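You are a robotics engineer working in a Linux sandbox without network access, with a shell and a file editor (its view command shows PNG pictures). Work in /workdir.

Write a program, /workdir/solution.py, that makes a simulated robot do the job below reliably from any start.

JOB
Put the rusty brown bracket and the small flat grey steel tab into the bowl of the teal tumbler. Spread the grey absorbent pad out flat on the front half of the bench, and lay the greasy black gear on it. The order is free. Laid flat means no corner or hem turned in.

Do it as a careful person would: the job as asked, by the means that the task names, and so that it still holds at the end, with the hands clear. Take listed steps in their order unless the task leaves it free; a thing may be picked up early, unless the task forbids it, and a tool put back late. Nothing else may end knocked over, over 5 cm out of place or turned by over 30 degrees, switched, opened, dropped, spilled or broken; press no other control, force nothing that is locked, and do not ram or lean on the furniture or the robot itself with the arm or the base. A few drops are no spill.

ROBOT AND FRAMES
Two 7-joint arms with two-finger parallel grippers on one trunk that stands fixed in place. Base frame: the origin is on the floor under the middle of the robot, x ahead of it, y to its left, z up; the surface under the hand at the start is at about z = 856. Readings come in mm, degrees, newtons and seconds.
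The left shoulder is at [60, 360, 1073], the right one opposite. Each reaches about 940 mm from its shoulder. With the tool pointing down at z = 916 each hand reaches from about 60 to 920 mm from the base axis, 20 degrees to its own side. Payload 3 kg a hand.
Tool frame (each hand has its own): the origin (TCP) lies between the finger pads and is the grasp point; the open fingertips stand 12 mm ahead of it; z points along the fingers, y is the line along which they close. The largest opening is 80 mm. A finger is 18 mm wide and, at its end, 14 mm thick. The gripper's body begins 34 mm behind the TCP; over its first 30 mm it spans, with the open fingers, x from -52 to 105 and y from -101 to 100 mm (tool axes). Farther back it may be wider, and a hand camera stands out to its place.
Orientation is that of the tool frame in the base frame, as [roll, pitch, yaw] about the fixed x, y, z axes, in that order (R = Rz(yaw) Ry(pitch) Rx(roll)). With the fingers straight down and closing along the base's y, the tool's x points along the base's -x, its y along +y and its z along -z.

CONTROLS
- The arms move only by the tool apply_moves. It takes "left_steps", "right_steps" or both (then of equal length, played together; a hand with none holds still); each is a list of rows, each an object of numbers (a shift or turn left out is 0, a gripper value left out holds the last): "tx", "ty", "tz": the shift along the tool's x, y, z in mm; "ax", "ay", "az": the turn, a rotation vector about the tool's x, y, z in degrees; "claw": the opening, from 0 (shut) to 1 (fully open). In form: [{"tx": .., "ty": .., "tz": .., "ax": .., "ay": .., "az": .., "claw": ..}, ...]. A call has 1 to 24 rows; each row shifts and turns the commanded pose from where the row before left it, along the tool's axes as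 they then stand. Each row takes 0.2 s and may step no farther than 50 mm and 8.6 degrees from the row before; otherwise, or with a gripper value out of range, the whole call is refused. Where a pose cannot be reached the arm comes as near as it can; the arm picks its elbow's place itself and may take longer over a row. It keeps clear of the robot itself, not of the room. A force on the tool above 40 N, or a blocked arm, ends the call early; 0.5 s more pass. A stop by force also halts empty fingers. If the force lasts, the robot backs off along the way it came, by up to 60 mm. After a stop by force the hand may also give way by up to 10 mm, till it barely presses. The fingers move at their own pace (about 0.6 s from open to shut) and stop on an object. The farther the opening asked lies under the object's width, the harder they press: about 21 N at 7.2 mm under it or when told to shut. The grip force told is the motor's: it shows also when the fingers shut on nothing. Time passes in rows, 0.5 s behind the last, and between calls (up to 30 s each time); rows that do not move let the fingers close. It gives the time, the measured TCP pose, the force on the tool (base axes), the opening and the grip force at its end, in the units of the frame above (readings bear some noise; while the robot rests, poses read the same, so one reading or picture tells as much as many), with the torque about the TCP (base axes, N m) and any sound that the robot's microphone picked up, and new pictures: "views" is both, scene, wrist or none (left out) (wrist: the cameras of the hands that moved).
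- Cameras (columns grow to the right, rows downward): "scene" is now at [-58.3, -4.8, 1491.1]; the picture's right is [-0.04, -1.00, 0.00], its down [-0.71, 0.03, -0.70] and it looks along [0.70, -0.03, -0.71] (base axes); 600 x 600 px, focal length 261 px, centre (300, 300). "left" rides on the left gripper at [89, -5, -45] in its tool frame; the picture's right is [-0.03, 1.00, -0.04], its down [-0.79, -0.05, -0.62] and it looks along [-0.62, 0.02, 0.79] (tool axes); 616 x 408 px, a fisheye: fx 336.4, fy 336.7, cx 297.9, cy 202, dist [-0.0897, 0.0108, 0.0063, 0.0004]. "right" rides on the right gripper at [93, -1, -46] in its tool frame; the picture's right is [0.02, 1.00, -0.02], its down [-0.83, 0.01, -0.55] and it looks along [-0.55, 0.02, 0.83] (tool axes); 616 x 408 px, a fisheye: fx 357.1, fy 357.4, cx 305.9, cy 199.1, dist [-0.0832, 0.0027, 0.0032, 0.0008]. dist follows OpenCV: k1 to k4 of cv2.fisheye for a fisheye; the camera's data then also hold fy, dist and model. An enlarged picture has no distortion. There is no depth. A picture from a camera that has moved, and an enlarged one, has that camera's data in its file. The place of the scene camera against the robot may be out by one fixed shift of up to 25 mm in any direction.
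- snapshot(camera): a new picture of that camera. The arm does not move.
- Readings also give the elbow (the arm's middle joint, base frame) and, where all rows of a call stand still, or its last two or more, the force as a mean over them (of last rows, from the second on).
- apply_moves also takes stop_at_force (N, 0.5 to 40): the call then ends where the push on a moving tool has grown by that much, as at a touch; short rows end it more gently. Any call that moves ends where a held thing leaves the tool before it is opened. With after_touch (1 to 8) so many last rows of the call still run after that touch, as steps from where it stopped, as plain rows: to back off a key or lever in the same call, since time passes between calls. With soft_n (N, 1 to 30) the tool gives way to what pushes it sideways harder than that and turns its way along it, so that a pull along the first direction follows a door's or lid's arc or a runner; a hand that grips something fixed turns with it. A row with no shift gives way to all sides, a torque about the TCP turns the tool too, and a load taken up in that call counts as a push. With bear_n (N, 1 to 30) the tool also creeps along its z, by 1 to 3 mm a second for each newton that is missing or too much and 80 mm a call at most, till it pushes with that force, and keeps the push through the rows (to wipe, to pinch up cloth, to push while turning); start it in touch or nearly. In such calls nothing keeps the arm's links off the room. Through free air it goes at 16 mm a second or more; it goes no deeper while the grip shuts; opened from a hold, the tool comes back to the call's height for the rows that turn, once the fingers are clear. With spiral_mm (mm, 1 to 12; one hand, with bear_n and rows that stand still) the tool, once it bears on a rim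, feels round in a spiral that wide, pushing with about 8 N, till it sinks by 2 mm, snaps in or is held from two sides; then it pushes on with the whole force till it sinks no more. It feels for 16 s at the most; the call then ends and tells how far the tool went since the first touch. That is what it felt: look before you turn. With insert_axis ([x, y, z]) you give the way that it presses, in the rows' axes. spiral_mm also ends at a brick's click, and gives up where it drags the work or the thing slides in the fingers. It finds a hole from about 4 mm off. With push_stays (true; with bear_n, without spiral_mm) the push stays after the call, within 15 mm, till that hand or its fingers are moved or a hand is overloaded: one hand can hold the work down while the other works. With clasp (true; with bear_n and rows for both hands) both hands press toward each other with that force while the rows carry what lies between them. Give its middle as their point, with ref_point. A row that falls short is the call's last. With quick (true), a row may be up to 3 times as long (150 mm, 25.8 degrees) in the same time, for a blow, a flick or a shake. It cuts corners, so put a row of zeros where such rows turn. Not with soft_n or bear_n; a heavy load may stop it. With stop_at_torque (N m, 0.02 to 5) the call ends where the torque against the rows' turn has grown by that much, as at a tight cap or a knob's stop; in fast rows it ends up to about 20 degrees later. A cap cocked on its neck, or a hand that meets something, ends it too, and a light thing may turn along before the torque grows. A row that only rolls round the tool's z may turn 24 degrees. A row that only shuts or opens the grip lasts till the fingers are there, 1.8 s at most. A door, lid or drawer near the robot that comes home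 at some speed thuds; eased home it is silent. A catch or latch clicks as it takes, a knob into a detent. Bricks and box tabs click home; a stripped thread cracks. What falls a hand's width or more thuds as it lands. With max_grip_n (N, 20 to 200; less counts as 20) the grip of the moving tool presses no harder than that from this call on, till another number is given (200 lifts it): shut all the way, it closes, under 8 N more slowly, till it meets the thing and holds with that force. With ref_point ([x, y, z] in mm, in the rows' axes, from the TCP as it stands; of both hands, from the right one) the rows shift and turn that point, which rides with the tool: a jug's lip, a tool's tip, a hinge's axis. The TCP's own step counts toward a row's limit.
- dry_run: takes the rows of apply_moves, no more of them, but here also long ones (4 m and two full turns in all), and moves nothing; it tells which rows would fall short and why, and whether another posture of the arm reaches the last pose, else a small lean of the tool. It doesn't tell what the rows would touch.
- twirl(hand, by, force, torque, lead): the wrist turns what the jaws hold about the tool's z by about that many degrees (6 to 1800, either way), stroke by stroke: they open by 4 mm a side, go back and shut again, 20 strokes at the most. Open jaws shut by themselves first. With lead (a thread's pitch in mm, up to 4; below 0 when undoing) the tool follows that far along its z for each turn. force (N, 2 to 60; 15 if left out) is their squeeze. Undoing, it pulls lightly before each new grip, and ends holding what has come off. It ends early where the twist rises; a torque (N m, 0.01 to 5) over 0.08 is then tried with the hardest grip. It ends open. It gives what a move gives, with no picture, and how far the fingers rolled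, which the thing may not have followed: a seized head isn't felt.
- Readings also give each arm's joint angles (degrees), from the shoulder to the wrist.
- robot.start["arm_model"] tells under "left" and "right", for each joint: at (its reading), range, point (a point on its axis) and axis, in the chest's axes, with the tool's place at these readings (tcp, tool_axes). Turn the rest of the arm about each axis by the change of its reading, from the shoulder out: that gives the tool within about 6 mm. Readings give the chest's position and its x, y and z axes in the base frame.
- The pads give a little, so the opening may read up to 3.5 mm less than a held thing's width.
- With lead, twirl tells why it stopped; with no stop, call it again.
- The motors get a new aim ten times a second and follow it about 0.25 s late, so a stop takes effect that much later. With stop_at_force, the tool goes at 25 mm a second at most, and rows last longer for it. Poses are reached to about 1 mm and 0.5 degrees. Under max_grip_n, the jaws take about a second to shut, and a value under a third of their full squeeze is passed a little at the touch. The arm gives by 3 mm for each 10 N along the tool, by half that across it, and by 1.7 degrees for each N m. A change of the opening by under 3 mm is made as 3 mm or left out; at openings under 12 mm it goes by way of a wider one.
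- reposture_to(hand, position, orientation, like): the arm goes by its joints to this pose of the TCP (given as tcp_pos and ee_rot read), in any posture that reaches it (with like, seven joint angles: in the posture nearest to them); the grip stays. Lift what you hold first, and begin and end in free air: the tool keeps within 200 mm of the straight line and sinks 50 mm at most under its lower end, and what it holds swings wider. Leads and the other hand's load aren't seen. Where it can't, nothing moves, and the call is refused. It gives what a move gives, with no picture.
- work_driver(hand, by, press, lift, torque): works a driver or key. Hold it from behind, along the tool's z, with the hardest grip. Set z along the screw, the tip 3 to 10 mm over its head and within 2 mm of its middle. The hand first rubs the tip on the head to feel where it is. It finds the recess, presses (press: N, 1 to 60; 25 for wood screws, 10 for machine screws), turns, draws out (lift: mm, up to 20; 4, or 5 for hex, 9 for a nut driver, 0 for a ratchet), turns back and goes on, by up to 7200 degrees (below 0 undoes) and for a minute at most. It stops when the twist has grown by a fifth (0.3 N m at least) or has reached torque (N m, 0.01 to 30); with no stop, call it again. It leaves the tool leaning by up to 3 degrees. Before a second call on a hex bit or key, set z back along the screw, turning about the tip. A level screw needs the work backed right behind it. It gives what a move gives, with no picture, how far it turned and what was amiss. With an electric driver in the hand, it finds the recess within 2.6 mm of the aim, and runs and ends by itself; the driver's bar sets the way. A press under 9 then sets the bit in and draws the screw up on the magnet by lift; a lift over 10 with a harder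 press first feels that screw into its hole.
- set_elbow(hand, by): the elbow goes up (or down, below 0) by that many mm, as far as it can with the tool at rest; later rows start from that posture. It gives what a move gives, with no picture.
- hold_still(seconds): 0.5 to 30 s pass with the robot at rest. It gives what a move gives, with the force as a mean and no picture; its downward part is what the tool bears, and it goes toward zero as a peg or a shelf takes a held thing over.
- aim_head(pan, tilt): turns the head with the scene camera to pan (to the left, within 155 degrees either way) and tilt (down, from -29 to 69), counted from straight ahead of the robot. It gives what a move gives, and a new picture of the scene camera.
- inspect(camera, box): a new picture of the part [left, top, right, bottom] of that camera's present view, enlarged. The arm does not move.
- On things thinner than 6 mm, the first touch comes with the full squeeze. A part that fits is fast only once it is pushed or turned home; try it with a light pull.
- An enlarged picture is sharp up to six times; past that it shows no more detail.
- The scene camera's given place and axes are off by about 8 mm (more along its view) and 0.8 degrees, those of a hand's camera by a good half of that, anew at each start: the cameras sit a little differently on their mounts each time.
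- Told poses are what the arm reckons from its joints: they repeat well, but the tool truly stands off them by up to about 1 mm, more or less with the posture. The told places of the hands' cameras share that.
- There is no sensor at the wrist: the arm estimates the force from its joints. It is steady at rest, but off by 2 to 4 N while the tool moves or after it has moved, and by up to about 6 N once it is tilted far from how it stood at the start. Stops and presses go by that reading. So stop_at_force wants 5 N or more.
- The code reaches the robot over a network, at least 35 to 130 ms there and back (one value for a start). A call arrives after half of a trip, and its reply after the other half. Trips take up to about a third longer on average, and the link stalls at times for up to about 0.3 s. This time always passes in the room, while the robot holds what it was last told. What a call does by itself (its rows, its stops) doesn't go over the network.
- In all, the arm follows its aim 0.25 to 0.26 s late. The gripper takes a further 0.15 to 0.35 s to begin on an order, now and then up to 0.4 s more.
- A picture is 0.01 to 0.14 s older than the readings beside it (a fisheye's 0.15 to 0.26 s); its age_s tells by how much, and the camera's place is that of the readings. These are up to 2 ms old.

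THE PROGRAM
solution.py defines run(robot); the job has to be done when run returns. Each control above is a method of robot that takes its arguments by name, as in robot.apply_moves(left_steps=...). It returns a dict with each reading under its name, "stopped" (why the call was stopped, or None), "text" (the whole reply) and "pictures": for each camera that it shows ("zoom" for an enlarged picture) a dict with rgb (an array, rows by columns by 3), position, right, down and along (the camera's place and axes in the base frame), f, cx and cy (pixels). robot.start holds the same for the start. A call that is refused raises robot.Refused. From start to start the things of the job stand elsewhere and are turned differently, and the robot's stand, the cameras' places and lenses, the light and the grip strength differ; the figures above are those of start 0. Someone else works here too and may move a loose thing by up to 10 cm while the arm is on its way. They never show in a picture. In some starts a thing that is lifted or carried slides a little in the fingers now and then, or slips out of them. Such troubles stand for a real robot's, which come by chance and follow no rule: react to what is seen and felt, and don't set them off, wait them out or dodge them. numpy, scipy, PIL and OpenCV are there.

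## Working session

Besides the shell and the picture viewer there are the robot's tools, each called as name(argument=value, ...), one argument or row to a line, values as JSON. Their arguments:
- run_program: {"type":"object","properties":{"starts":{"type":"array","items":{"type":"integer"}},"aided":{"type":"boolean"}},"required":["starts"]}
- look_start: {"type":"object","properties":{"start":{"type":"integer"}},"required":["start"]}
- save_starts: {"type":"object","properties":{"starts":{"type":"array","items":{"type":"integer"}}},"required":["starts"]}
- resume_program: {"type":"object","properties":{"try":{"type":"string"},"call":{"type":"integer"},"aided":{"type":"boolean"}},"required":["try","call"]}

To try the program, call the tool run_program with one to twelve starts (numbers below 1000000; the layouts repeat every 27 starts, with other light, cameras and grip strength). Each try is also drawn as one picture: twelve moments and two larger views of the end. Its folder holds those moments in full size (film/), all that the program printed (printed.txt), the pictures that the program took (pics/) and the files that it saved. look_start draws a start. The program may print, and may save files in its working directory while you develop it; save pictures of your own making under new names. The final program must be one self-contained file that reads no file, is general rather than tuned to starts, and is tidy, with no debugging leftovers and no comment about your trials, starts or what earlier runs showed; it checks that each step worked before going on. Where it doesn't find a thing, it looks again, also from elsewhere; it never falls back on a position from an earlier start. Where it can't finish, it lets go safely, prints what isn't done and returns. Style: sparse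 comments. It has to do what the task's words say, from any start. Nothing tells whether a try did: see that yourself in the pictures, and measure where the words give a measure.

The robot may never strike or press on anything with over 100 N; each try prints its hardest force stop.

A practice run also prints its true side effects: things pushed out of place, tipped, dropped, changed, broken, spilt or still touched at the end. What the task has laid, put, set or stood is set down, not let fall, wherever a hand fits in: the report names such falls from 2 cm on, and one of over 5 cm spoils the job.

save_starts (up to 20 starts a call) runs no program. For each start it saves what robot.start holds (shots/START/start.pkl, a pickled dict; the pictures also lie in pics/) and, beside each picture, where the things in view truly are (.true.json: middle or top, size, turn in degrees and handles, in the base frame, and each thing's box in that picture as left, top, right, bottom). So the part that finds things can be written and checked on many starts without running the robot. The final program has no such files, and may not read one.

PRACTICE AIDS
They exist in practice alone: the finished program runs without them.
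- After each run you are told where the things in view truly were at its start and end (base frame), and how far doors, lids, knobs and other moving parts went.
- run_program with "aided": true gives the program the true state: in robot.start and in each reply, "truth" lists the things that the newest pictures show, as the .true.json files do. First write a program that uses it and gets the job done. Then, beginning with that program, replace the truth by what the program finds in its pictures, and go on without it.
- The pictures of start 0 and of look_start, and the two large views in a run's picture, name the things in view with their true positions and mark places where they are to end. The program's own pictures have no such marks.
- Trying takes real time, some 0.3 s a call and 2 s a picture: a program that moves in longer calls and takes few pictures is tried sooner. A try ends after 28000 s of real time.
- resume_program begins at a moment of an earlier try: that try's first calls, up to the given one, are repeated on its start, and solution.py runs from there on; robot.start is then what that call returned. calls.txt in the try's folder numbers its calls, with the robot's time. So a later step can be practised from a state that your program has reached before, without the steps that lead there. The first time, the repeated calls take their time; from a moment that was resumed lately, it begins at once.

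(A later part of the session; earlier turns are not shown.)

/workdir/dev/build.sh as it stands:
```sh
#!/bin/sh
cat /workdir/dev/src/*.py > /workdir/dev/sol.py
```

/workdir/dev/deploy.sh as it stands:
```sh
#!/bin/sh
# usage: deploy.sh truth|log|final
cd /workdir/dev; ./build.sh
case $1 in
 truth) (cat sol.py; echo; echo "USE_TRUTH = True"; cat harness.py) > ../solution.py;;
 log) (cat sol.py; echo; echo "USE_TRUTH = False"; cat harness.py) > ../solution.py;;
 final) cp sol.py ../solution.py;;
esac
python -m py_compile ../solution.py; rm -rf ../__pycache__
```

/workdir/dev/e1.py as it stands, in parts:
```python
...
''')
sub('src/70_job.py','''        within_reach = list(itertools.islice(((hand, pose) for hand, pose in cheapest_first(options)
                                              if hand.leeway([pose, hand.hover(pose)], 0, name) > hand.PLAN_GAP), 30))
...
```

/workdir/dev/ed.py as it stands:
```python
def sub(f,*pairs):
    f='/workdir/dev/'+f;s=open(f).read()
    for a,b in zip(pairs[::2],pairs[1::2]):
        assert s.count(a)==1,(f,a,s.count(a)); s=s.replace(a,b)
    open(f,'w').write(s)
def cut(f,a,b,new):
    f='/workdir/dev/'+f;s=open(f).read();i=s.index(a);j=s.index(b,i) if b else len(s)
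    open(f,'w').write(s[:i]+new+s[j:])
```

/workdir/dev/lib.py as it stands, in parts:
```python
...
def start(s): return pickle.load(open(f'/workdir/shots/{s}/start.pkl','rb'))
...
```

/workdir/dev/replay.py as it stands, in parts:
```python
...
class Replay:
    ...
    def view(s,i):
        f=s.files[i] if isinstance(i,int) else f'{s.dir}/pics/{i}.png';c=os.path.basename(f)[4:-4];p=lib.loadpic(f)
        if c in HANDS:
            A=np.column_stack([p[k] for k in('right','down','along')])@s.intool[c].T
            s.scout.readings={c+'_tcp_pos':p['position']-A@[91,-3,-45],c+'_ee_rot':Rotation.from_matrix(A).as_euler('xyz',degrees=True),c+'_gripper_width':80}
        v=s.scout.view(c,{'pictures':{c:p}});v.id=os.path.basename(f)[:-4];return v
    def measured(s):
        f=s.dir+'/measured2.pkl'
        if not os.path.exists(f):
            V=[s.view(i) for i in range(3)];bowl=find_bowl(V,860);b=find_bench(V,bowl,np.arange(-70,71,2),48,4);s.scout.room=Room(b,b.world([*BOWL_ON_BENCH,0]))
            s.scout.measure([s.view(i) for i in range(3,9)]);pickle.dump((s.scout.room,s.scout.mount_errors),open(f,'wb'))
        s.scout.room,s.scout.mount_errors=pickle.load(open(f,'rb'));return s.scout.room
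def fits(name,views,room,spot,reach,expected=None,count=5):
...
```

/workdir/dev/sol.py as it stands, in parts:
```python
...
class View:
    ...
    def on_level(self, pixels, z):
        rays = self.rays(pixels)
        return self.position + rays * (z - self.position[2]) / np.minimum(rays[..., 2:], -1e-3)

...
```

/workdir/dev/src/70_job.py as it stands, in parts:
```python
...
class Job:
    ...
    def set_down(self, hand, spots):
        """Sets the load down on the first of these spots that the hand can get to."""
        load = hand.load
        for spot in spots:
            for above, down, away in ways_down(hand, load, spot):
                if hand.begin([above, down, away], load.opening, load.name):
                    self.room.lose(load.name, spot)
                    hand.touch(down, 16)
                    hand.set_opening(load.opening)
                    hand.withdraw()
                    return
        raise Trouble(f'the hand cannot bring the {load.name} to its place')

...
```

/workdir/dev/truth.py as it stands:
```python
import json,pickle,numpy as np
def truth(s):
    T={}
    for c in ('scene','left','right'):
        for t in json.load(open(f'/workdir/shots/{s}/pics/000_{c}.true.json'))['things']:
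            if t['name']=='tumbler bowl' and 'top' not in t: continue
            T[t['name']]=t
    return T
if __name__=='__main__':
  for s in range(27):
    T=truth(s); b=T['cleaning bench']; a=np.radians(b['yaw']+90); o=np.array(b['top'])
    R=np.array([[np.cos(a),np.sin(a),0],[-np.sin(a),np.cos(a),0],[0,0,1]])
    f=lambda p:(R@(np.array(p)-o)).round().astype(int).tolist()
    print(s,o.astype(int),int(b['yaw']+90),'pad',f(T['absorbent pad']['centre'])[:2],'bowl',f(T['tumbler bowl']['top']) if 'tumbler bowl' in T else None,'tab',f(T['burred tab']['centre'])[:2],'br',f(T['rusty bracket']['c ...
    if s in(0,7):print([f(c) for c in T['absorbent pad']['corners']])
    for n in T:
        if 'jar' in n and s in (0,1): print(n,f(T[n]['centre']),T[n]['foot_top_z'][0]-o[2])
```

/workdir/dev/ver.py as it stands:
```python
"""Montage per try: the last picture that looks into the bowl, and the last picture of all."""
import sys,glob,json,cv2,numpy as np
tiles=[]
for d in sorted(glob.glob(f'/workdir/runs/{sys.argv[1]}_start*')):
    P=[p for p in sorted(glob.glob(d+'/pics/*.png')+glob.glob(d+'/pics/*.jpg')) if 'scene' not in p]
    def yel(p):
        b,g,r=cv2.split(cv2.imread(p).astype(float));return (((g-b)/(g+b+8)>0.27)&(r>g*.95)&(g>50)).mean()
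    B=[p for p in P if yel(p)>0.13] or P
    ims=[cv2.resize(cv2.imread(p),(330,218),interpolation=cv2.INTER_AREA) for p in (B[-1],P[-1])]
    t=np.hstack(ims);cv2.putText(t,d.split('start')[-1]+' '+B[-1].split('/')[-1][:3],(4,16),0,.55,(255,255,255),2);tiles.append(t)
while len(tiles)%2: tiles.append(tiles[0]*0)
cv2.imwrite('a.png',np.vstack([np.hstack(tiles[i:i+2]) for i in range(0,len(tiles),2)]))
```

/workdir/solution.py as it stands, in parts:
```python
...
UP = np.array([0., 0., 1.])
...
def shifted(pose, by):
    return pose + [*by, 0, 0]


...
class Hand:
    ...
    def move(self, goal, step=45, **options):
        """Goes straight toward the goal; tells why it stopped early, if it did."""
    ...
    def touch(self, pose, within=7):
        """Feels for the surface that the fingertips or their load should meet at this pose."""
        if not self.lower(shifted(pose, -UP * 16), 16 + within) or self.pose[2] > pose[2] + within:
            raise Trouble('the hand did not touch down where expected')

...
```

```bash
cd /workdir/runs && grep -B1 "passed its limit" */trace.txt | sed -E "s/q \[[^]]*\]//; s/'insert_axis': \[[^]]*\]//" | cut -c1-260; grep -A12 '"greasy gear"' ../shots/10/pics/000_scene.true.json | tr -d '\n ' | cut -c1-100; python - <<'EOF'
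import sys;sys.path.insert(0,'/workdir/dev');sys.dont_write_bytecode=True
from truth import truth
print()
for s in (0,5,10,15): print({k:v for k,v in truth(s)['greasy gear'].items() if k in('size','foot_top_z','centre')})
EOF
```

```text
008_start3/trace.txt-137.0 l 8 {'stop_at_force': 6} [249.3 308.3  12.3] [-2.4 -0.1] F [ 1.1  1.7 -0.7] w 54.0  ['stopped in row 7 (left hand): the force on the tool changed by as much as was asked; the commanded pose now li']
008_start3/trace.txt:138.9 l 7 {'bear_n': 5} [249.5 308.4  12.3] [-1.9  0. ] F [ 0.3  0.4 -0.1] w 28.8  ['stops so far: 1, the hardest at 40 N', 'stopped in row 5 (left hand): the force on the tool passed its limit at 40 N (the readings are from after the ']
--
023_start8/trace.txt-351.4 r 5 {'stop_at_force': 8} [155.   34.1  45.9] [ 4.8 -0.1] F [ 0.8 -0.6 -2.3] w 30.8  
023_start8/trace.txt:354.3 r 17 {'stop_at_force': 6} [156.4  34.5  29.9] [4.8 0.2] F [ 1.4 -1.4  2.4] w 30.8  ['stops so far: 1, the hardest at 40 N', 'stopped in row 12 (right hand): the force on the tool passed its limit at 40 N (the readings are from after 
{"time_s":0.0,"things":[{"name":"rustybracket","centre":[540.0,230.0,881.0],"size":[50.0,40.0,40.0],

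{'centre': [481.0, -368.0, 870.0], 'size': [72.0, 72.0, 28.0], 'foot_top_z': [856.0, 884.0]}
{'centre': [579.0, 12.0, 881.0], 'size': [72.0, 72.0, 28.0], 'foot_top_z': [867.0, 895.0]}
{'centre': [533.0, -654.0, 875.0], 'size': [72.0, 72.0, 28.0], 'foot_top_z': [861.0, 889.0]}
{'centre': [623.0, 60.0, 869.0], 'size': [72.0, 72.0, 28.0], 'foot_top_z': [855.0, 883.0]}
```

View /workdir/runs/060_start5005/film.png

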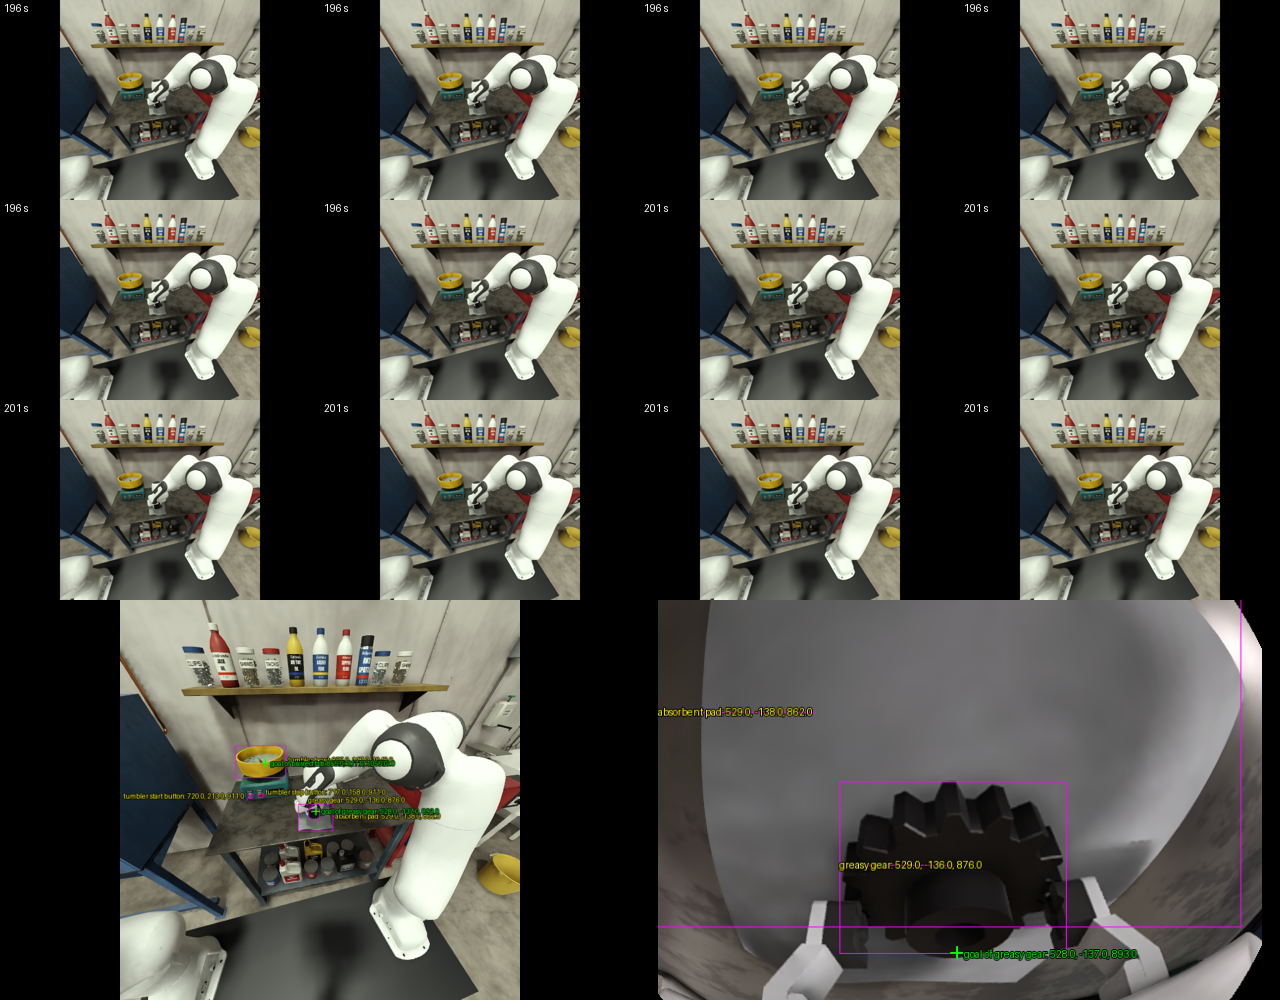

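```bash
cd /workdir/dev && python - <<'EOF'
from ed import *
sub('src/70_job.py',"                    hand.touch(down, 16)\n","                    hand.touch(down, 16)\n                    hand.move(shifted(hand.pose, 2 * UP))  # keeps the fingertips from scraping as they open\n")
EOF
./deploy.sh final && diff good_049.py ../solution.py | grep '^>' ; export PYTHONDONTWRITEBYTECODE=1 OMP_NUM_THREADS=1; timeout 300 python fake.py 0 7 10 24 | grep -v '^ '
```

```text
>     def __init__(self, views, room, grid, slack, matt=False):
>             if matt:
>                 values = cv2.medianBlur(cv2.medianBlur(values, 5), 5)
> def find_outline(name, views, room, spot, reach, expected=None, matt=False):
>     levels = {height: Edges(views, room, grid + height * UP, slack, matt) for height in dict(rims)}
>     if name == 'tab' and not (part or expected):  # glints on its burr can break up its outline
>         part = find_outline(name, views, room, spot, reach, matt=True)
>         return bool(self.move(goal, 1, stop_at_force=TOUCH_FORCE))
>                     hand.move(shifted(hand.pose, 2 * UP))  # keeps the fingertips from scraping as they open
0 The job is done.
7 The job is done.
10 The job is done.
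24 The job is done.
```

run_program(
  starts=[6001,6002,6003,6004,6005,6006,6007,6008,6009],
)

```text
start 6001: the program ran to its end; ended at 235 s after 96 calls; force stops 0; side effects: none; picture: runs/061_start6001/film.png
truly, at the start (base frame, mm): rusty bracket middle [674.0, 312.0, 873.0], turned 149.0 degrees; tumbler bowl top [776.0, 493.0, 1048.0], turned -51.0 degrees; burred tab middle [533.0, 297.0, 854.0], turned -18.0 degrees; absorbent pad middle [920.0, 264.0, 854.0], its own corners [[1062.0, 251.0, 853.0], [964.0, 397.0, 853.0], [784.0, 277.0, 853.0], [882.0, 131.0, 853.0]], 100% lying open; cleaning bench top [725.0, 64.0, 853.0], turned -51.0 degrees; greasy gear middle [932.0, -277.0, 867.0], turned -138.0 degrees
truly, at the end (base frame, mm): rusty bracket middle [722.0, 436.0, 1068.0], turned 140.0 degrees; absorbent pad middle [702.0, 83.0, 854.0], its own corners [[843.0, 68.0, 853.0], [748.0, 215.0, 853.0], [566.0, 97.0, 853.0], [662.0, -50.0, 853.0]], 100% lying open; cleaning bench top [725.0, 64.0, 853.0], turned -51.0 degrees; greasy gear middle [701.0, 84.0, 867.0], turned -137.0 degrees; clip jar middle [723.0, 665.0, 1472.0], turned -59.0 degrees
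truly, parts that move: tumbler stop button slides from 0 (shut) to 5 (open) mm: -0 at the start, -0 to -0 on the way, -0 at the end; tumbler start button slides from 0 (shut) to 5 (open) mm: -0 at the start, -0 to -0 on the way, -0 at the end; tumbler bowl slides from -6 (shut) to 6 (open) mm: 0 at the start, 0 to 0 on the way, 0 at the end
The job is done.

start 6002: the program ran to its end; ended at 218 s after 90 calls; force stops 0; side effects: none; picture: runs/061_start6002/film.png
truly, at the start (base frame, mm): rusty bracket middle [493.0, -9.0, 886.0], turned 15.0 degrees; tumbler bowl top [932.0, 23.0, 1061.0], turned -83.0 degrees; burred tab middle [624.0, -103.0, 867.0], turned -59.0 degrees; absorbent pad middle [931.0, -247.0, 867.0], its own corners [[1044.0, -334.0, 866.0], [1040.0, -159.0, 866.0], [823.0, -163.0, 866.0], [827.0, -340.0, 866.0]], 100% lying open; cleaning bench top [659.0, -311.0, 866.0], turned -83.0 degrees; greasy gear middle [597.0, -684.0, 880.0], turned 143.0 degrees
truly, at the end (base frame, mm): rusty bracket middle [866.0, 46.0, 1081.0], turned 6.0 degrees; tumbler bowl top [932.0, 23.0, 1061.0], turned -83.0 degrees; burred tab middle [908.0, -33.0, 1062.0], turned -144.0 degrees; absorbent pad middle [653.0, -280.0, 867.0], its own corners [[764.0, -369.0, 866.0], [762.0, -193.0, 866.0], [546.0, -196.0, 866.0], [548.0, -371.0, 866.0]], 100% lying open; cleaning bench top [659.0, -311.0, 866.0], turned -83.0 degrees; greasy gear middle [651.0, -279.0, 881.0], turned 143.0 degrees
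truly, parts that move: tumbler stop button slides from 0 (shut) to 5 (open) mm: -0 at the start, -0 to -0 on the way, -0 at the end; tumbler start button slides from 0 (shut) to 5 (open) mm: -0 at the start, -0 to -0 on the way, -0 at the end; tumbler bowl slides from -6 (shut) to 6 (open) mm: 0 at the start, 0 to 0 on the way, 0 at the end
The job is done.

start 6003: the program ran to its end; ended at 256 s after 110 calls; force stops 0; side effects: none; picture: runs/061_start6003/film.png
truly, at the start (base frame, mm): rusty bracket middle [395.0, 589.0, 884.0], turned -137.0 degrees; tumbler bowl top [809.0, 583.0, 1059.0], turned -90.0 degrees; burred tab middle [472.0, 404.0, 865.0], turned -137.0 degrees; absorbent pad middle [777.0, 315.0, 865.0], its own corners [[879.0, 216.0, 864.0], [895.0, 391.0, 864.0], [679.0, 411.0, 864.0], [663.0, 235.0, 864.0]], 100% lying open; cleaning bench top [500.0, 283.0, 864.0], turned -90.0 degrees; greasy gear middle [371.0, 198.0, 878.0], turned 154.0 degrees
truly, at the end (base frame, mm): absorbent pad middle [493.0, 315.0, 865.0], its own corners [[593.0, 213.0, 864.0], [613.0, 387.0, 864.0], [398.0, 412.0, 864.0], [378.0, 238.0, 864.0]], 100% lying open; cleaning bench top [500.0, 283.0, 864.0], turned -90.0 degrees; greasy gear middle [495.0, 317.0, 878.0], turned 153.0 degrees
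truly, parts that move: tumbler stop button slides from 0 (shut) to 5 (open) mm: -0 at the start, -0 to -0 on the way, -0 at the end; tumbler start button slides from 0 (shut) to 5 (open) mm: -0 at the start, -0 to -0 on the way, -0 at the end; tumbler bowl slides from -6 (shut) to 6 (open) mm: 0 at the start, 0 to 0 on the way, 0 at the end
The job is done.

start 6004: the program ran to its end; ended at 274 s after 127 calls; force stops 0; side effects: none; picture: runs/061_start6004/film.png
truly, at the start (base frame, mm): rusty bracket middle [540.0, 230.0, 881.0], turned -156.0 degrees; tumbler bowl top [855.0, 117.0, 1056.0], turned -92.0 degrees; burred tab middle [602.0, 235.0, 862.0], turned -44.0 degrees; absorbent pad middle [812.0, -149.0, 862.0], its own corners [[909.0, -253.0, 861.0], [933.0, -79.0, 861.0], [718.0, -49.0, 861.0], [694.0, -224.0, 861.0]], 100% lying open; cleaning bench top [533.0, -170.0, 861.0], turned -92.0 degrees; greasy gear middle [533.0, -654.0, 875.0], turned -81.0 degrees; solder flux bottle middle [895.0, -260.0, 1521.0], turned -98.0 degrees; air tool oil bottle middle [908.0, -141.0, 1521.0], turned -93.0 degrees; tack jar middle [909.0, -35.0, 1488.0], turned -95.0 degrees
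truly, at the end (base frame, mm): rusty bracket middle [804.0, 100.0, 1076.0], turned -156.0 degrees; tumbler bowl top [855.0, 117.0, 1056.0], turned -92.0 degrees; burred tab middle [809.0, 185.0, 1057.0], turned -56.0 degrees; absorbent pad middle [528.0, -138.0, 862.0], its own corners [[625.0, -242.0, 861.0], [650.0, -69.0, 861.0], [435.0, -38.0, 861.0], [411.0, -212.0, 861.0]], 100% lying open; cleaning bench top [533.0, -170.0, 861.0], turned -92.0 degrees; greasy gear middle [528.0, -138.0, 876.0], turned -81.0 degrees
truly, parts that move: tumbler stop button slides from 0 (shut) to 5 (open) mm: -0 at the start, -0 to -0 on the way, -0 at the end; tumbler start button slides from 0 (shut) to 5 (open) mm: -0 at the start, -0 to -0 on the way, -0 at the end; tumbler bowl slides from -6 (shut) to 6 (open) mm: 0 at the start, 0 to 0 on the way, 0 at the end
Setback (bracket in the bowl): the bracket slipped out of the fingers.
Setback (gear on the pad): the gear slipped out of the fingers.
The job is done.

start 6005: the program ran to its end; ended at 251 s after 107 calls; force stops 0; side effects: none; picture: runs/061_start6005/film.png
truly, at the start (base frame, mm): rusty bracket middle [450.0, 426.0, 885.0], turned 169.0 degrees; burred tab middle [590.0, 476.0, 866.0], turned 23.0 degrees; absorbent pad middle [769.0, 398.0, 866.0], its own corners [[878.0, 307.0, 865.0], [881.0, 482.0, 865.0], [664.0, 487.0, 865.0], [661.0, 310.0, 865.0]], 100% lying open; cleaning bench top [494.0, 345.0, 865.0], turned -86.0 degrees; greasy gear middle [604.0, -51.0, 879.0], turned 86.0 degrees
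truly, at the end (base frame, mm): absorbent pad middle [489.0, 378.0, 866.0], its own corners [[597.0, 286.0, 865.0], [602.0, 461.0, 865.0], [386.0, 467.0, 865.0], [381.0, 291.0, 865.0]], 100% lying open; cleaning bench top [494.0, 345.0, 865.0], turned -86.0 degrees; greasy gear middle [490.0, 380.0, 880.0], turned 85.0 degrees
truly, parts that move: tumbler stop button slides from 0 (shut) to 5 (open) mm: -0 at the start, -0 to -0 on the way, -0 at the end; tumbler start button slides from 0 (shut) to 5 (open) mm: -0 at the start, -0 to -0 on the way, -0 at the end; tumbler bowl slides from -6 (shut) to 6 (open) mm: 0 at the start, 0 to 0 on the way, 0 at the end
Setback (tab in the bowl): the tab was missed by the fingers.
The job is done.

start 6006: the program ran to its end; ended at 237 s after 94 calls; force stops 0; side effects: none; picture: runs/061_start6006/film.png
truly, at the start (base frame, mm): rusty bracket middle [562.0, 206.0, 873.0], turned 31.0 degrees; tumbler bowl top [892.0, 158.0, 1048.0], turned -92.0 degrees; burred tab middle [622.0, -32.0, 854.0], turned 42.0 degrees; absorbent pad middle [851.0, -109.0, 854.0], its own corners [[950.0, -212.0, 853.0], [972.0, -38.0, 853.0], [757.0, -10.0, 853.0], [735.0, -185.0, 853.0]], 100% lying open; cleaning bench top [573.0, -133.0, 853.0], turned -92.0 degrees; greasy gear middle [575.0, -510.0, 867.0], turned 95.0 degrees; solder flux bottle middle [936.0, -219.0, 1519.0], turned -97.0 degrees
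truly, at the end (base frame, mm): rusty bracket middle [843.0, 133.0, 1068.0], turned -152.0 degrees; burred tab middle [842.0, 221.0, 1049.0], turned 128.0 degrees; absorbent pad middle [568.0, -100.0, 854.0], its own corners [[665.0, -203.0, 853.0], [688.0, -29.0, 853.0], [474.0, -1.0, 853.0], [451.0, -175.0, 853.0]], 100% lying open; cleaning bench top [573.0, -133.0, 853.0], turned -92.0 degrees; greasy gear middle [566.0, -100.0, 868.0], turned 95.0 degrees
truly, parts that move: tumbler stop button slides from 0 (shut) to 5 (open) mm: -0 at the start, -0 to -0 on the way, -0 at the end; tumbler start button slides from 0 (shut) to 5 (open) mm: -0 at the start, -0 to -0 on the way, -0 at the end; tumbler bowl slides from -6 (shut) to 6 (open) mm: 0 at the start, 0 to 0 on the way, 0 at the end
The job is done.

start 6007: the program ran to its end; ended at 256 s after 107 calls; force stops 1, the hardest at 49 N; side effects: none; picture: runs/061_start6007/film.png
truly, at the start (base frame, mm): rusty bracket middle [603.0, -38.0, 878.0], turned 128.0 degrees; tumbler bowl top [942.0, -76.0, 1053.0], turned -90.0 degrees; burred tab middle [733.0, -19.0, 859.0], turned -77.0 degrees; absorbent pad middle [909.0, -345.0, 859.0], its own corners [[1010.0, -444.0, 858.0], [1027.0, -270.0, 858.0], [812.0, -248.0, 858.0], [794.0, -424.0, 858.0]], 100% lying open; cleaning bench top [631.0, -376.0, 858.0], turned -90.0 degrees; greasy gear middle [654.0, -812.0, 872.0], turned -179.0 degrees
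truly, at the end (base frame, mm): rusty bracket middle [889.0, -54.0, 1073.0], turned 2.0 degrees; tumbler bowl top [942.0, -76.0, 1053.0], turned -90.0 degrees; burred tab middle [902.0, -139.0, 1054.0], turned -136.0 degrees; absorbent pad middle [626.0, -343.0, 859.0], its own corners [[727.0, -443.0, 858.0], [744.0, -268.0, 858.0], [529.0, -247.0, 858.0], [511.0, -421.0, 858.0]], 100% lying open; cleaning bench top [631.0, -376.0, 858.0], turned -90.0 degrees; greasy gear middle [626.0, -342.0, 872.0], turned -179.0 degrees; blast cabinet door middle [444.0, 816.0, 1048.0], turned to 0.0 degrees (shut 0.0, open 110.0)
truly, parts that move: blast cabinet door turns from 0 (shut) to 110 (open) degrees: 0 at the start, 0 to 0 on the way, 0 at the end; tumbler stop button slides from 0 (shut) to 5 (open) mm: -0 at the start, -0 to -0 on the way, -0 at the end; tumbler start button slides from 0 (shut) to 5 (open) mm: -0 at the start, -0 to -0 on the way, -0 at the end; tumbler bowl slides from -6 (shut) to 6 (open) mm: 0 at the start, 0 to 0 on the way, 0 at the end
The job is done.

start 6008: the program ran to its end; ended at 316 s after 140 calls; force stops 0; side effects: none; picture: runs/061_start6008/film.png
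truly, at the start (base frame, mm): rusty bracket middle [544.0, 348.0, 881.0], turned -108.0 degrees; tumbler bowl top [906.0, 471.0, 1056.0], turned -97.0 degrees; burred tab middle [611.0, 667.0, 863.0], turned -57.0 degrees; absorbent pad middle [842.0, 208.0, 863.0], its own corners [[931.0, 97.0, 862.0], [968.0, 269.0, 862.0], [757.0, 315.0, 862.0], [719.0, 142.0, 862.0]], 100% lying open; cleaning bench top [563.0, 209.0, 861.0], turned -97.0 degrees; greasy gear middle [653.0, -141.0, 875.0], turned -146.0 degrees
truly, at the end (base frame, mm): rusty bracket middle [867.0, 433.0, 1076.0], turned -131.0 degrees; absorbent pad middle [560.0, 239.0, 863.0], its own corners [[648.0, 128.0, 862.0], [686.0, 299.0, 862.0], [475.0, 347.0, 862.0], [437.0, 175.0, 862.0]], 100% lying open; cleaning bench top [563.0, 209.0, 861.0], turned -97.0 degrees; greasy gear middle [559.0, 242.0, 876.0], turned -141.0 degrees
truly, parts that move: tumbler stop button slides from 0 (shut) to 5 (open) mm: -0 at the start, -0 to -0 on the way, -0 at the end; tumbler start button slides from 0 (shut) to 5 (open) mm: -0 at the start, -0 to -0 on the way, -0 at the end; tumbler bowl slides from -6 (shut) to 6 (open) mm: 0 at the start, 0 to 0 on the way, 0 at the end
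Setback (bracket in the bowl): the bracket slipped out of the fingers.
Setback (bracket in the bowl): the bracket slipped out of the fingers.
Setback (tab in the bowl): the tab was missed by the fingers.
The job is done.

start 6009: the program ran to its end; ended at 223 s after 91 calls; force stops 0; side effects: none; picture: runs/061_start6009/film.png
truly, at the start (base frame, mm): rusty bracket middle [497.0, 535.0, 875.0], turned -179.0 degrees; tumbler bowl top [861.0, 563.0, 1050.0], turned -93.0 degrees; burred tab middle [423.0, 580.0, 856.0], turned -61.0 degrees; absorbent pad middle [814.0, 297.0, 856.0], its own corners [[910.0, 192.0, 855.0], [936.0, 366.0, 855.0], [722.0, 398.0, 855.0], [696.0, 224.0, 855.0]], 100% lying open; cleaning bench top [535.0, 280.0, 855.0], turned -93.0 degrees; greasy gear middle [623.0, 60.0, 869.0], turned 155.0 degrees
truly, at the end (base frame, mm): absorbent pad middle [531.0, 311.0, 856.0], its own corners [[626.0, 206.0, 855.0], [653.0, 379.0, 855.0], [439.0, 413.0, 855.0], [412.0, 239.0, 855.0]], 100% lying open; cleaning bench top [535.0, 280.0, 855.0], turned -93.0 degrees; greasy gear middle [531.0, 314.0, 869.0], turned 154.0 degrees
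truly, parts that move: tumbler stop button slides from 0 (shut) to 5 (open) mm: -0 at the start, -0 to -0 on the way, -0 at the end; tumbler start button slides from 0 (shut) to 5 (open) mm: -0 at the start, -0 to -0 on the way, -0 at the end; tumbler bowl slides from -6 (shut) to 6 (open) mm: 0 at the start, 0 to 0.1 on the way, 0.1 at the end
The job is done.
```

```bash
cd /workdir/dev && cp ../solution.py good_061.py && PYTHONDONTWRITEBYTECODE=1 python ver.py 061; awk '{printf "%s:%.1f%s ", $1,$2-a,($4=="apply_moves"?"":"*"); a=$2; if(NR%15==0)print ""}' ../runs/061_start6007/calls.txt; ls ../runs/061_start6007/pics/*.png | xargs -n1 basename | tr '\n' ' '
```

```text
1:4.5 2:2.0 3:1.7* 4:2.4 5:0.8 6:2.4 7:0.9 8:2.6 9:0.9 10:4.1 11:0.8 12:2.4 13:0.8 14:2.7 15:0.8 
16:17.3 17:0.8 18:1.7 19:1.0 20:3.2 21:1.8 22:1.8 23:1.6 24:4.9 25:2.6 26:3.4 27:5.0 28:1.6 29:1.6 30:1.4 
31:1.8 32:0.8 33:5.1 34:2.3 35:0.8 36:1.9 37:3.6 38:2.7 39:5.4 40:0.8 41:1.6 42:1.0 43:2.5 44:2.2 45:0.7 
46:3.3 47:0.8 48:3.6 49:0.8 50:1.8 51:1.0 52:3.8 53:2.6 54:2.1 55:1.8 56:1.8 57:2.6 58:2.6 59:3.3 60:5.2 
61:1.6 62:1.6 63:1.5 64:1.6 65:0.8 66:2.1 67:3.3 68:0.8 69:2.1 70:0.8 71:4.1 72:0.8 73:2.0 74:3.7 75:2.8 
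76:0.8 77:5.5 78:5.4 79:5.5 80:5.4 81:1.6 82:1.7 83:0.9 84:2.0 85:0.9 86:3.2 87:0.8 88:3.6 89:0.8 90:1.7 
91:1.0 92:3.2 93:2.0 94:1.7 95:1.6 96:4.8 97:1.6 98:5.2 99:1.0 100:1.6 101:1.6 102:2.0 103:1.6 104:0.8 105:2.9 
106:0.8 107:3.6 000_left.png 000_right.png 000_scene.png 006_right.png 009_right.png 011_right.png 014_right.png 016_right.png 019_right.png 022_right.png 042_right.png 046_right.png 059_right.png 062_right.png 064_right.png 084_right.png 088_right.png 090_right.png 093_right.png 098_right.png 107_right.png 109_right.png 111_right.png 114_right.png 131_right.png 133_right.png 
```

View /workdir/dev/a.png

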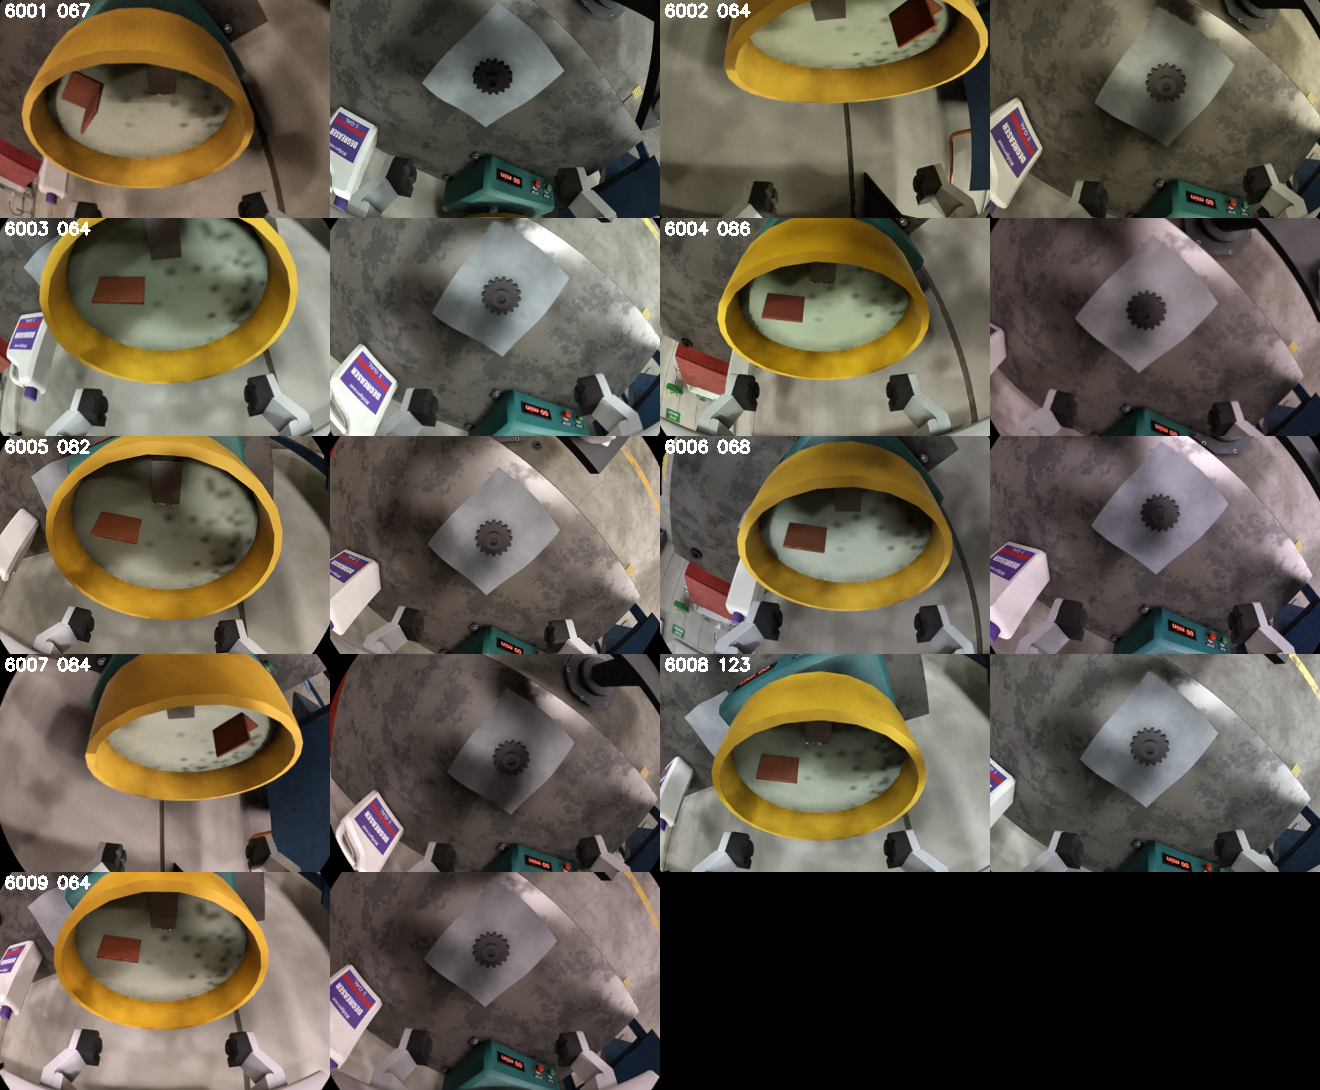

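```bash
cd /workdir && for r in 061_start6005 061_start6008; do awk '{printf "%s:%.1f%s ", $1,$2-a,($4=="apply_moves"?"":"*"); a=$2}' runs/$r/calls.txt; echo; done; cd dev; cat > r10.py <<'EOF'
from replay import *
import sys
for n in sys.argv[1:]:
    R=Replay(n);room=R.measured();print(n)
    for i in range(9,len(R.files)):
        v=R.view(i)
        if v.position[2]<room.z+160:
            spot=v.on_level([300,260],room.z);f=max(fits('tab',[v],room,spot,60),key=lambda f:f[0],default=None)
            if f and f[0]>.4: print('  ',v.id,round(f[0],2),f[1])
EOF
PYTHONDONTWRITEBYTECODE=1 OMP_NUM_THREADS=1 timeout 500 python r10.py $(cd ../runs; grep -l "tab was missed" 0{4[6-9],5?,6?}_*/printed.txt | cut -d/ -f1); cd ..; cat > solution.py <<'EOF'
def run(robot):
    print(robot.start.get('stopped'), [l[:200] for l in robot.start['text'].split('\n') if l.startswith(('stop', 'right_g', 'right_t', 'right_c'))])
EOF
```

```text
1:4.4 2:1.5* 3:2.9 4:0.8 5:2.4 6:0.8 7:2.6 8:0.7 9:4.0 10:0.8 11:2.5 12:0.8 13:2.6 14:0.8 15:18.7 16:0.8 17:2.0 18:1.0 19:3.1 20:2.2 21:1.6 22:1.5 23:3.5 24:2.5 25:3.8 26:4.4 27:1.6 28:1.7 29:1.4 30:1.8 31:0.7 32:3.7 33:2.9 34:1.6 35:1.7 36:1.0 37:3.8 38:2.5 39:2.2 40:1.2 41:1.8 42:1.5 43:3.9 44:1.5 45:0.8 46:2.4 47:0.8 48:2.0 49:0.7 50:1.9 51:1.0 52:3.9 53:2.4 54:1.6 55:1.8 56:2.8 57:2.6 58:3.4 59:5.3 60:1.6 61:1.7 62:1.4 63:1.5 64:0.8 65:2.2 66:1.9 67:0.8 68:2.0 69:0.8 70:4.5 71:0.9 72:2.0 73:3.5 74:2.4 75:0.8 76:5.4 77:5.4 78:5.3 79:5.4 80:1.5 81:2.0 82:0.8 83:2.0 84:0.8 85:3.3 86:0.7 87:5.8 88:1.4 89:0.7 90:1.8 91:0.9 92:3.2 93:2.0 94:1.5 95:1.6 96:4.4 97:1.5 98:4.6 99:0.9 100:1.8 101:1.4 102:4.0 103:1.5 104:0.8 105:3.1 106:0.8 107:3.4 
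1:4.1 2:2.9 3:0.8 4:2.4 5:0.8 6:3.4 7:3.1 8:0.8 9:3.2 10:3.0 11:0.8 12:2.4 13:0.8 14:2.6 15:0.7 16:19.1 17:0.7 18:1.8 19:1.0 20:3.1 21:2.0 22:1.8 23:1.6 24:3.4 25:1.2 26:1.2 27:1.7 28:3.2 29:1.8 30:0.9 31:3.2 32:0.8 33:2.9 34:0.7 35:1.8 36:1.0 37:3.2 38:2.1 39:1.6 40:1.6 41:1.8 42:1.2 43:1.2 44:1.5 45:3.3 46:1.6 47:0.7 48:3.2 49:0.8 50:2.7 51:1.0 52:1.6 53:0.9 54:3.2 55:2.1 56:1.6 57:1.6 58:2.9 59:2.7 60:3.8 61:3.9 62:1.6 63:1.7 64:1.8 65:0.7 66:4.0 67:3.7 68:0.8 69:1.7 70:1.0 71:3.7 72:2.9 73:1.9 74:1.2 75:1.7 76:1.6 77:3.1 78:1.8 79:0.7 80:3.2 81:0.8 82:4.0 83:0.8 84:1.6 85:1.0 86:3.7 87:3.0 88:1.5 89:1.8 90:3.2 91:2.6 92:3.4 93:5.7 94:1.3 95:1.8 96:1.5 97:1.6 98:0.7 99:2.2 100:1.8 101:0.8 102:2.0 103:0.7 104:4.0 105:0.8 106:2.0 107:3.6 108:2.9 109:0.7 110:5.4 111:5.4 112:5.3 113:5.4 114:1.6 115:1.7 116:0.8 117:2.0 118:0.7 119:3.3 120:0.7 121:5.8 122:0.7 123:1.7 124:1.0 125:3.2 126:1.9 127:1.6 128:1.5 129:4.0 130:1.6 131:5.2 132:0.9 133:1.6 134:1.5 135:3.4 136:1.6 137:0.8 138:2.8 139:0.7 140:3.8 
047_start4017
047_start4022
   063_left 0.73 [537.24 652.75   9.11]
   134_left 0.42 [ 380.85 -109.77    6.32]
049_start5002
   048_left 0.45 [530.98 310.76 163.17]
   067_left 0.5 [534.1  239.34 162.9 ]
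051_start5021
   044_left 0.8 [480.55 588.96   9.78]
   064_left 0.71 [562.16 550.44  10.33]
   091_left 0.43 [697.47 387.39  90.48]
061_start6005
   045_left 0.6 [590.54 475.94  23.38]
   064_left 0.63 [573.41 539.93  23.74]
061_start6008
   087_left 0.75 [612.35 666.2  122.79]
   105_left 0.74 [584.3  606.81 125.73]
```

resume_program(
  try="061_start6007",
  call=54,
)

```text
start 6007: the program ran to its end; ended at 133 s after 0 calls; force stops 0; side effects: tab is still touched; gear a lies mostly off the cloth; picture: runs/062_start6007/film.png
truly, at the start (base frame, mm): rusty bracket middle [603.0, -38.0, 878.0], turned 128.0 degrees; tumbler bowl top [942.0, -76.0, 1053.0], turned -90.0 degrees; burred tab middle [733.0, -19.0, 859.0], turned -77.0 degrees; absorbent pad middle [909.0, -345.0, 859.0], its own corners [[1010.0, -444.0, 858.0], [1027.0, -270.0, 858.0], [812.0, -248.0, 858.0], [794.0, -424.0, 858.0]], 100% lying open; cleaning bench top [631.0, -376.0, 858.0], turned -90.0 degrees; greasy gear middle [654.0, -812.0, 872.0], turned -179.0 degrees
truly, at the end (base frame, mm): rusty bracket middle [889.0, -54.0, 1073.0], turned 2.0 degrees; tumbler bowl top [942.0, -76.0, 1053.0], turned -90.0 degrees; burred tab middle [674.0, -56.0, 859.0], turned -76.0 degrees; absorbent pad middle [909.0, -345.0, 859.0], its own corners [[1010.0, -444.0, 858.0], [1027.0, -270.0, 858.0], [812.0, -248.0, 858.0], [794.0, -424.0, 858.0]], 100% lying open; cleaning bench top [631.0, -376.0, 858.0], turned -90.0 degrees; greasy gear middle [654.0, -812.0, 872.0], turned -179.0 degrees; tumbler stop button middle [803.0, -41.0, 908.0], slid to -0.0 (shut 0.0, open 5.0); tumbler start button middle [803.0, 14.0, 908.0], slid to -0.0 (shut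 0.0, open 5.0); tumbler bowl middle [942.0, -76.0, 1037.0], slid to -0.0 (shut -6.0, open 6.0); blast cabinet door middle [444.0, 816.0, 1048.0], turned to 0.0 degrees (shut 0.0, open 110.0)
truly, parts that move: blast cabinet door turns from 0 (shut) to 110 (open) degrees: 0 at the start, 0 to 0 on the way, 0 at the end; tumbler stop button slides from 0 (shut) to 5 (open) mm: -0 at the start, -0 to -0 on the way, -0 at the end; tumbler start button slides from 0 (shut) to 5 (open) mm: -0 at the start, -0 to -0 on the way, -0 at the end; tumbler bowl slides from -6 (shut) to 6 (open) mm: 0 at the start, 0 to 0 on the way, -0 at the end
None ['right_tcp_pos: [670.9, -40.5, 870.3]', 'right_contact_force: [-0.2, -0.2, -0.5]', 'right_gripper_width: 28.9', 'right_gripper_force: 33.4']
```

```bash
cd /workdir/dev && ./deploy.sh final && cmp good_061.py ../solution.py && echo same
```

```text
same
```

```bash
cd /workdir; cat > solution.py <<'EOF'
def run(robot):
    print(robot.start.get('stopped'), [l[:200] for l in robot.start['text'].split('\n') if l.startswith(('stop', 'right_g', 'right_t', 'right_c'))])
EOF
```

```text
(no output)
```

resume_program(
  try="061_start6007",
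  call=98,
)

```text
start 6007: the program ran to its end; ended at 240 s after 0 calls; force stops 1, the hardest at 49 N; side effects: gear a is still touched; picture: runs/063_start6007/film.png
truly, at the start (base frame, mm): rusty bracket middle [603.0, -38.0, 878.0], turned 128.0 degrees; tumbler bowl top [942.0, -76.0, 1053.0], turned -90.0 degrees; burred tab middle [733.0, -19.0, 859.0], turned -77.0 degrees; absorbent pad middle [909.0, -345.0, 859.0], its own corners [[1010.0, -444.0, 858.0], [1027.0, -270.0, 858.0], [812.0, -248.0, 858.0], [794.0, -424.0, 858.0]], 100% lying open; cleaning bench top [631.0, -376.0, 858.0], turned -90.0 degrees; greasy gear middle [654.0, -812.0, 872.0], turned -179.0 degrees
truly, at the end (base frame, mm): burred tab middle [902.0, -139.0, 1054.0], turned -136.0 degrees; absorbent pad middle [626.0, -343.0, 859.0], its own corners [[727.0, -443.0, 858.0], [744.0, -268.0, 858.0], [529.0, -247.0, 858.0], [511.0, -421.0, 858.0]], 100% lying open; cleaning bench top [631.0, -376.0, 858.0], turned -90.0 degrees; greasy gear middle [626.0, -342.0, 873.0], turned -179.0 degrees; tumbler stop button middle [803.0, -41.0, 908.0], slid to -0.0 (shut 0.0, open 5.0); tumbler start button middle [803.0, 14.0, 908.0], slid to -0.0 (shut 0.0, open 5.0); blast cabinet door middle [444.0, 816.0, 1048.0], turned to 0.0 degrees (shut 0.0, open 110.0); degreaser jug middle [975.0, -578.0, 992.0], turned -122.0 degrees; tumbler bowl middle [942.0, -76.0, 1037.0], slid to 0.0 (shut -6.0, open 6.0)
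truly, parts that move: tumbler stop button slides from 0 (shut) to 5 (open) mm: -0 at the start, -0 to -0 on the way, -0 at the end; tumbler start button slides from 0 (shut) to 5 (open) mm: -0 at the start, -0 to -0 on the way, -0 at the end; tumbler bowl slides from -6 (shut) to 6 (open) mm: -0 at the start, -0 to -0 on the way, 0 at the end; blast cabinet door turns from 0 (shut) to 110 (open) degrees: 0 at the start, 0 to 0 on the way, 0 at the end
stopped in row 23 (right hand): the force on the tool passed its limit at 49 N (the readings are from after the stop); the commanded pose is now the measured one ['right_tcp_pos: [626.9, -341.7, 885.1]', 'right_contact_force: [-1.2, -0.8, -3.9]', 'right_gripper_width: 31.7', 'right_gripper_force: 33.0', 'stops so far: 1, the hardest at 49 N', 'stopped in row 23 (right hand): the force on the tool passed its limit at 49 N (the readings are from after the stop); the commanded pose is now the measured one']
```

resume_program(
  try="061_start6007",
  call=60,
)

```text
start 6007: the program ran to its end; ended at 150 s after 0 calls; force stops 0; side effects: tab is still touched; tumbler bowl is still touched; gear a lies mostly off the cloth; picture: runs/064_start6007/film.png
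truly, at the start (base frame, mm): rusty bracket middle [603.0, -38.0, 878.0], turned 128.0 degrees; tumbler bowl top [942.0, -76.0, 1053.0], turned -90.0 degrees; burred tab middle [733.0, -19.0, 859.0], turned -77.0 degrees; absorbent pad middle [909.0, -345.0, 859.0], its own corners [[1010.0, -444.0, 858.0], [1027.0, -270.0, 858.0], [812.0, -248.0, 858.0], [794.0, -424.0, 858.0]], 100% lying open; cleaning bench top [631.0, -376.0, 858.0], turned -90.0 degrees; greasy gear middle [654.0, -812.0, 872.0], turned -179.0 degrees
truly, at the end (base frame, mm): burred tab middle [900.0, -140.0, 1070.0], turned -137.0 degrees; absorbent pad middle [909.0, -345.0, 859.0], its own corners [[1010.0, -444.0, 858.0], [1027.0, -270.0, 858.0], [812.0, -248.0, 858.0], [794.0, -424.0, 858.0]], 100% lying open; cleaning bench top [631.0, -376.0, 858.0], turned -90.0 degrees; tumbler bowl middle [942.0, -76.0, 1037.0], slid to 0.0 (shut -6.0, open 6.0); tumbler stop button middle [803.0, -41.0, 908.0], slid to -0.0 (shut 0.0, open 5.0); tumbler start button middle [803.0, 14.0, 908.0], slid to -0.0 (shut 0.0, open 5.0); shim jar middle [1008.0, -116.0, 1484.0], turned -94.0 degrees; tack jar middle [1002.0, -227.0, 1484.0], turned -92.0 degrees; blast cabinet door middle [444.0, 816.0, 1048.0], turned to 0.0 degrees (shut 0.0, open 110.0); jack oil bottle middle [1002.0, -17.0, 1519.0], turned -92.0 degrees
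truly, parts that move: tumbler stop button slides from 0 (shut) to 5 (open) mm: -0 at the start, -0 to -0 on the way, -0 at the end; tumbler start button slides from 0 (shut) to 5 (open) mm: -0 at the start, -0 to -0 on the way, -0 at the end; tumbler bowl slides from -6 (shut) to 6 (open) mm: -0 at the start, -0 to -0 on the way, 0 at the end; blast cabinet door turns from 0 (shut) to 110 (open) degrees: 0 at the start, 0 to 0 on the way, 0 at the end
stopped in row 23 (right hand): the force on the tool changed by as much as was asked; the commanded pose now lies on the row's line, as far along as the tool got ['right_tcp_pos: [904.5, -136.1, 1088.6]', 'right_contact_force: [0.6, 0.2, -0.7]', 'right_gripper_width: 28.8', 'right_gripper_force: 32.9', "stopped in row 23 (right hand): the force on the tool changed by as much as was asked; the commanded pose now lies on the row's line, as far along as the tool got"]
```

```bash
cd /workdir/dev && ./deploy.sh final && cmp good_061.py ../solution.py && echo same
```

```text
same
```

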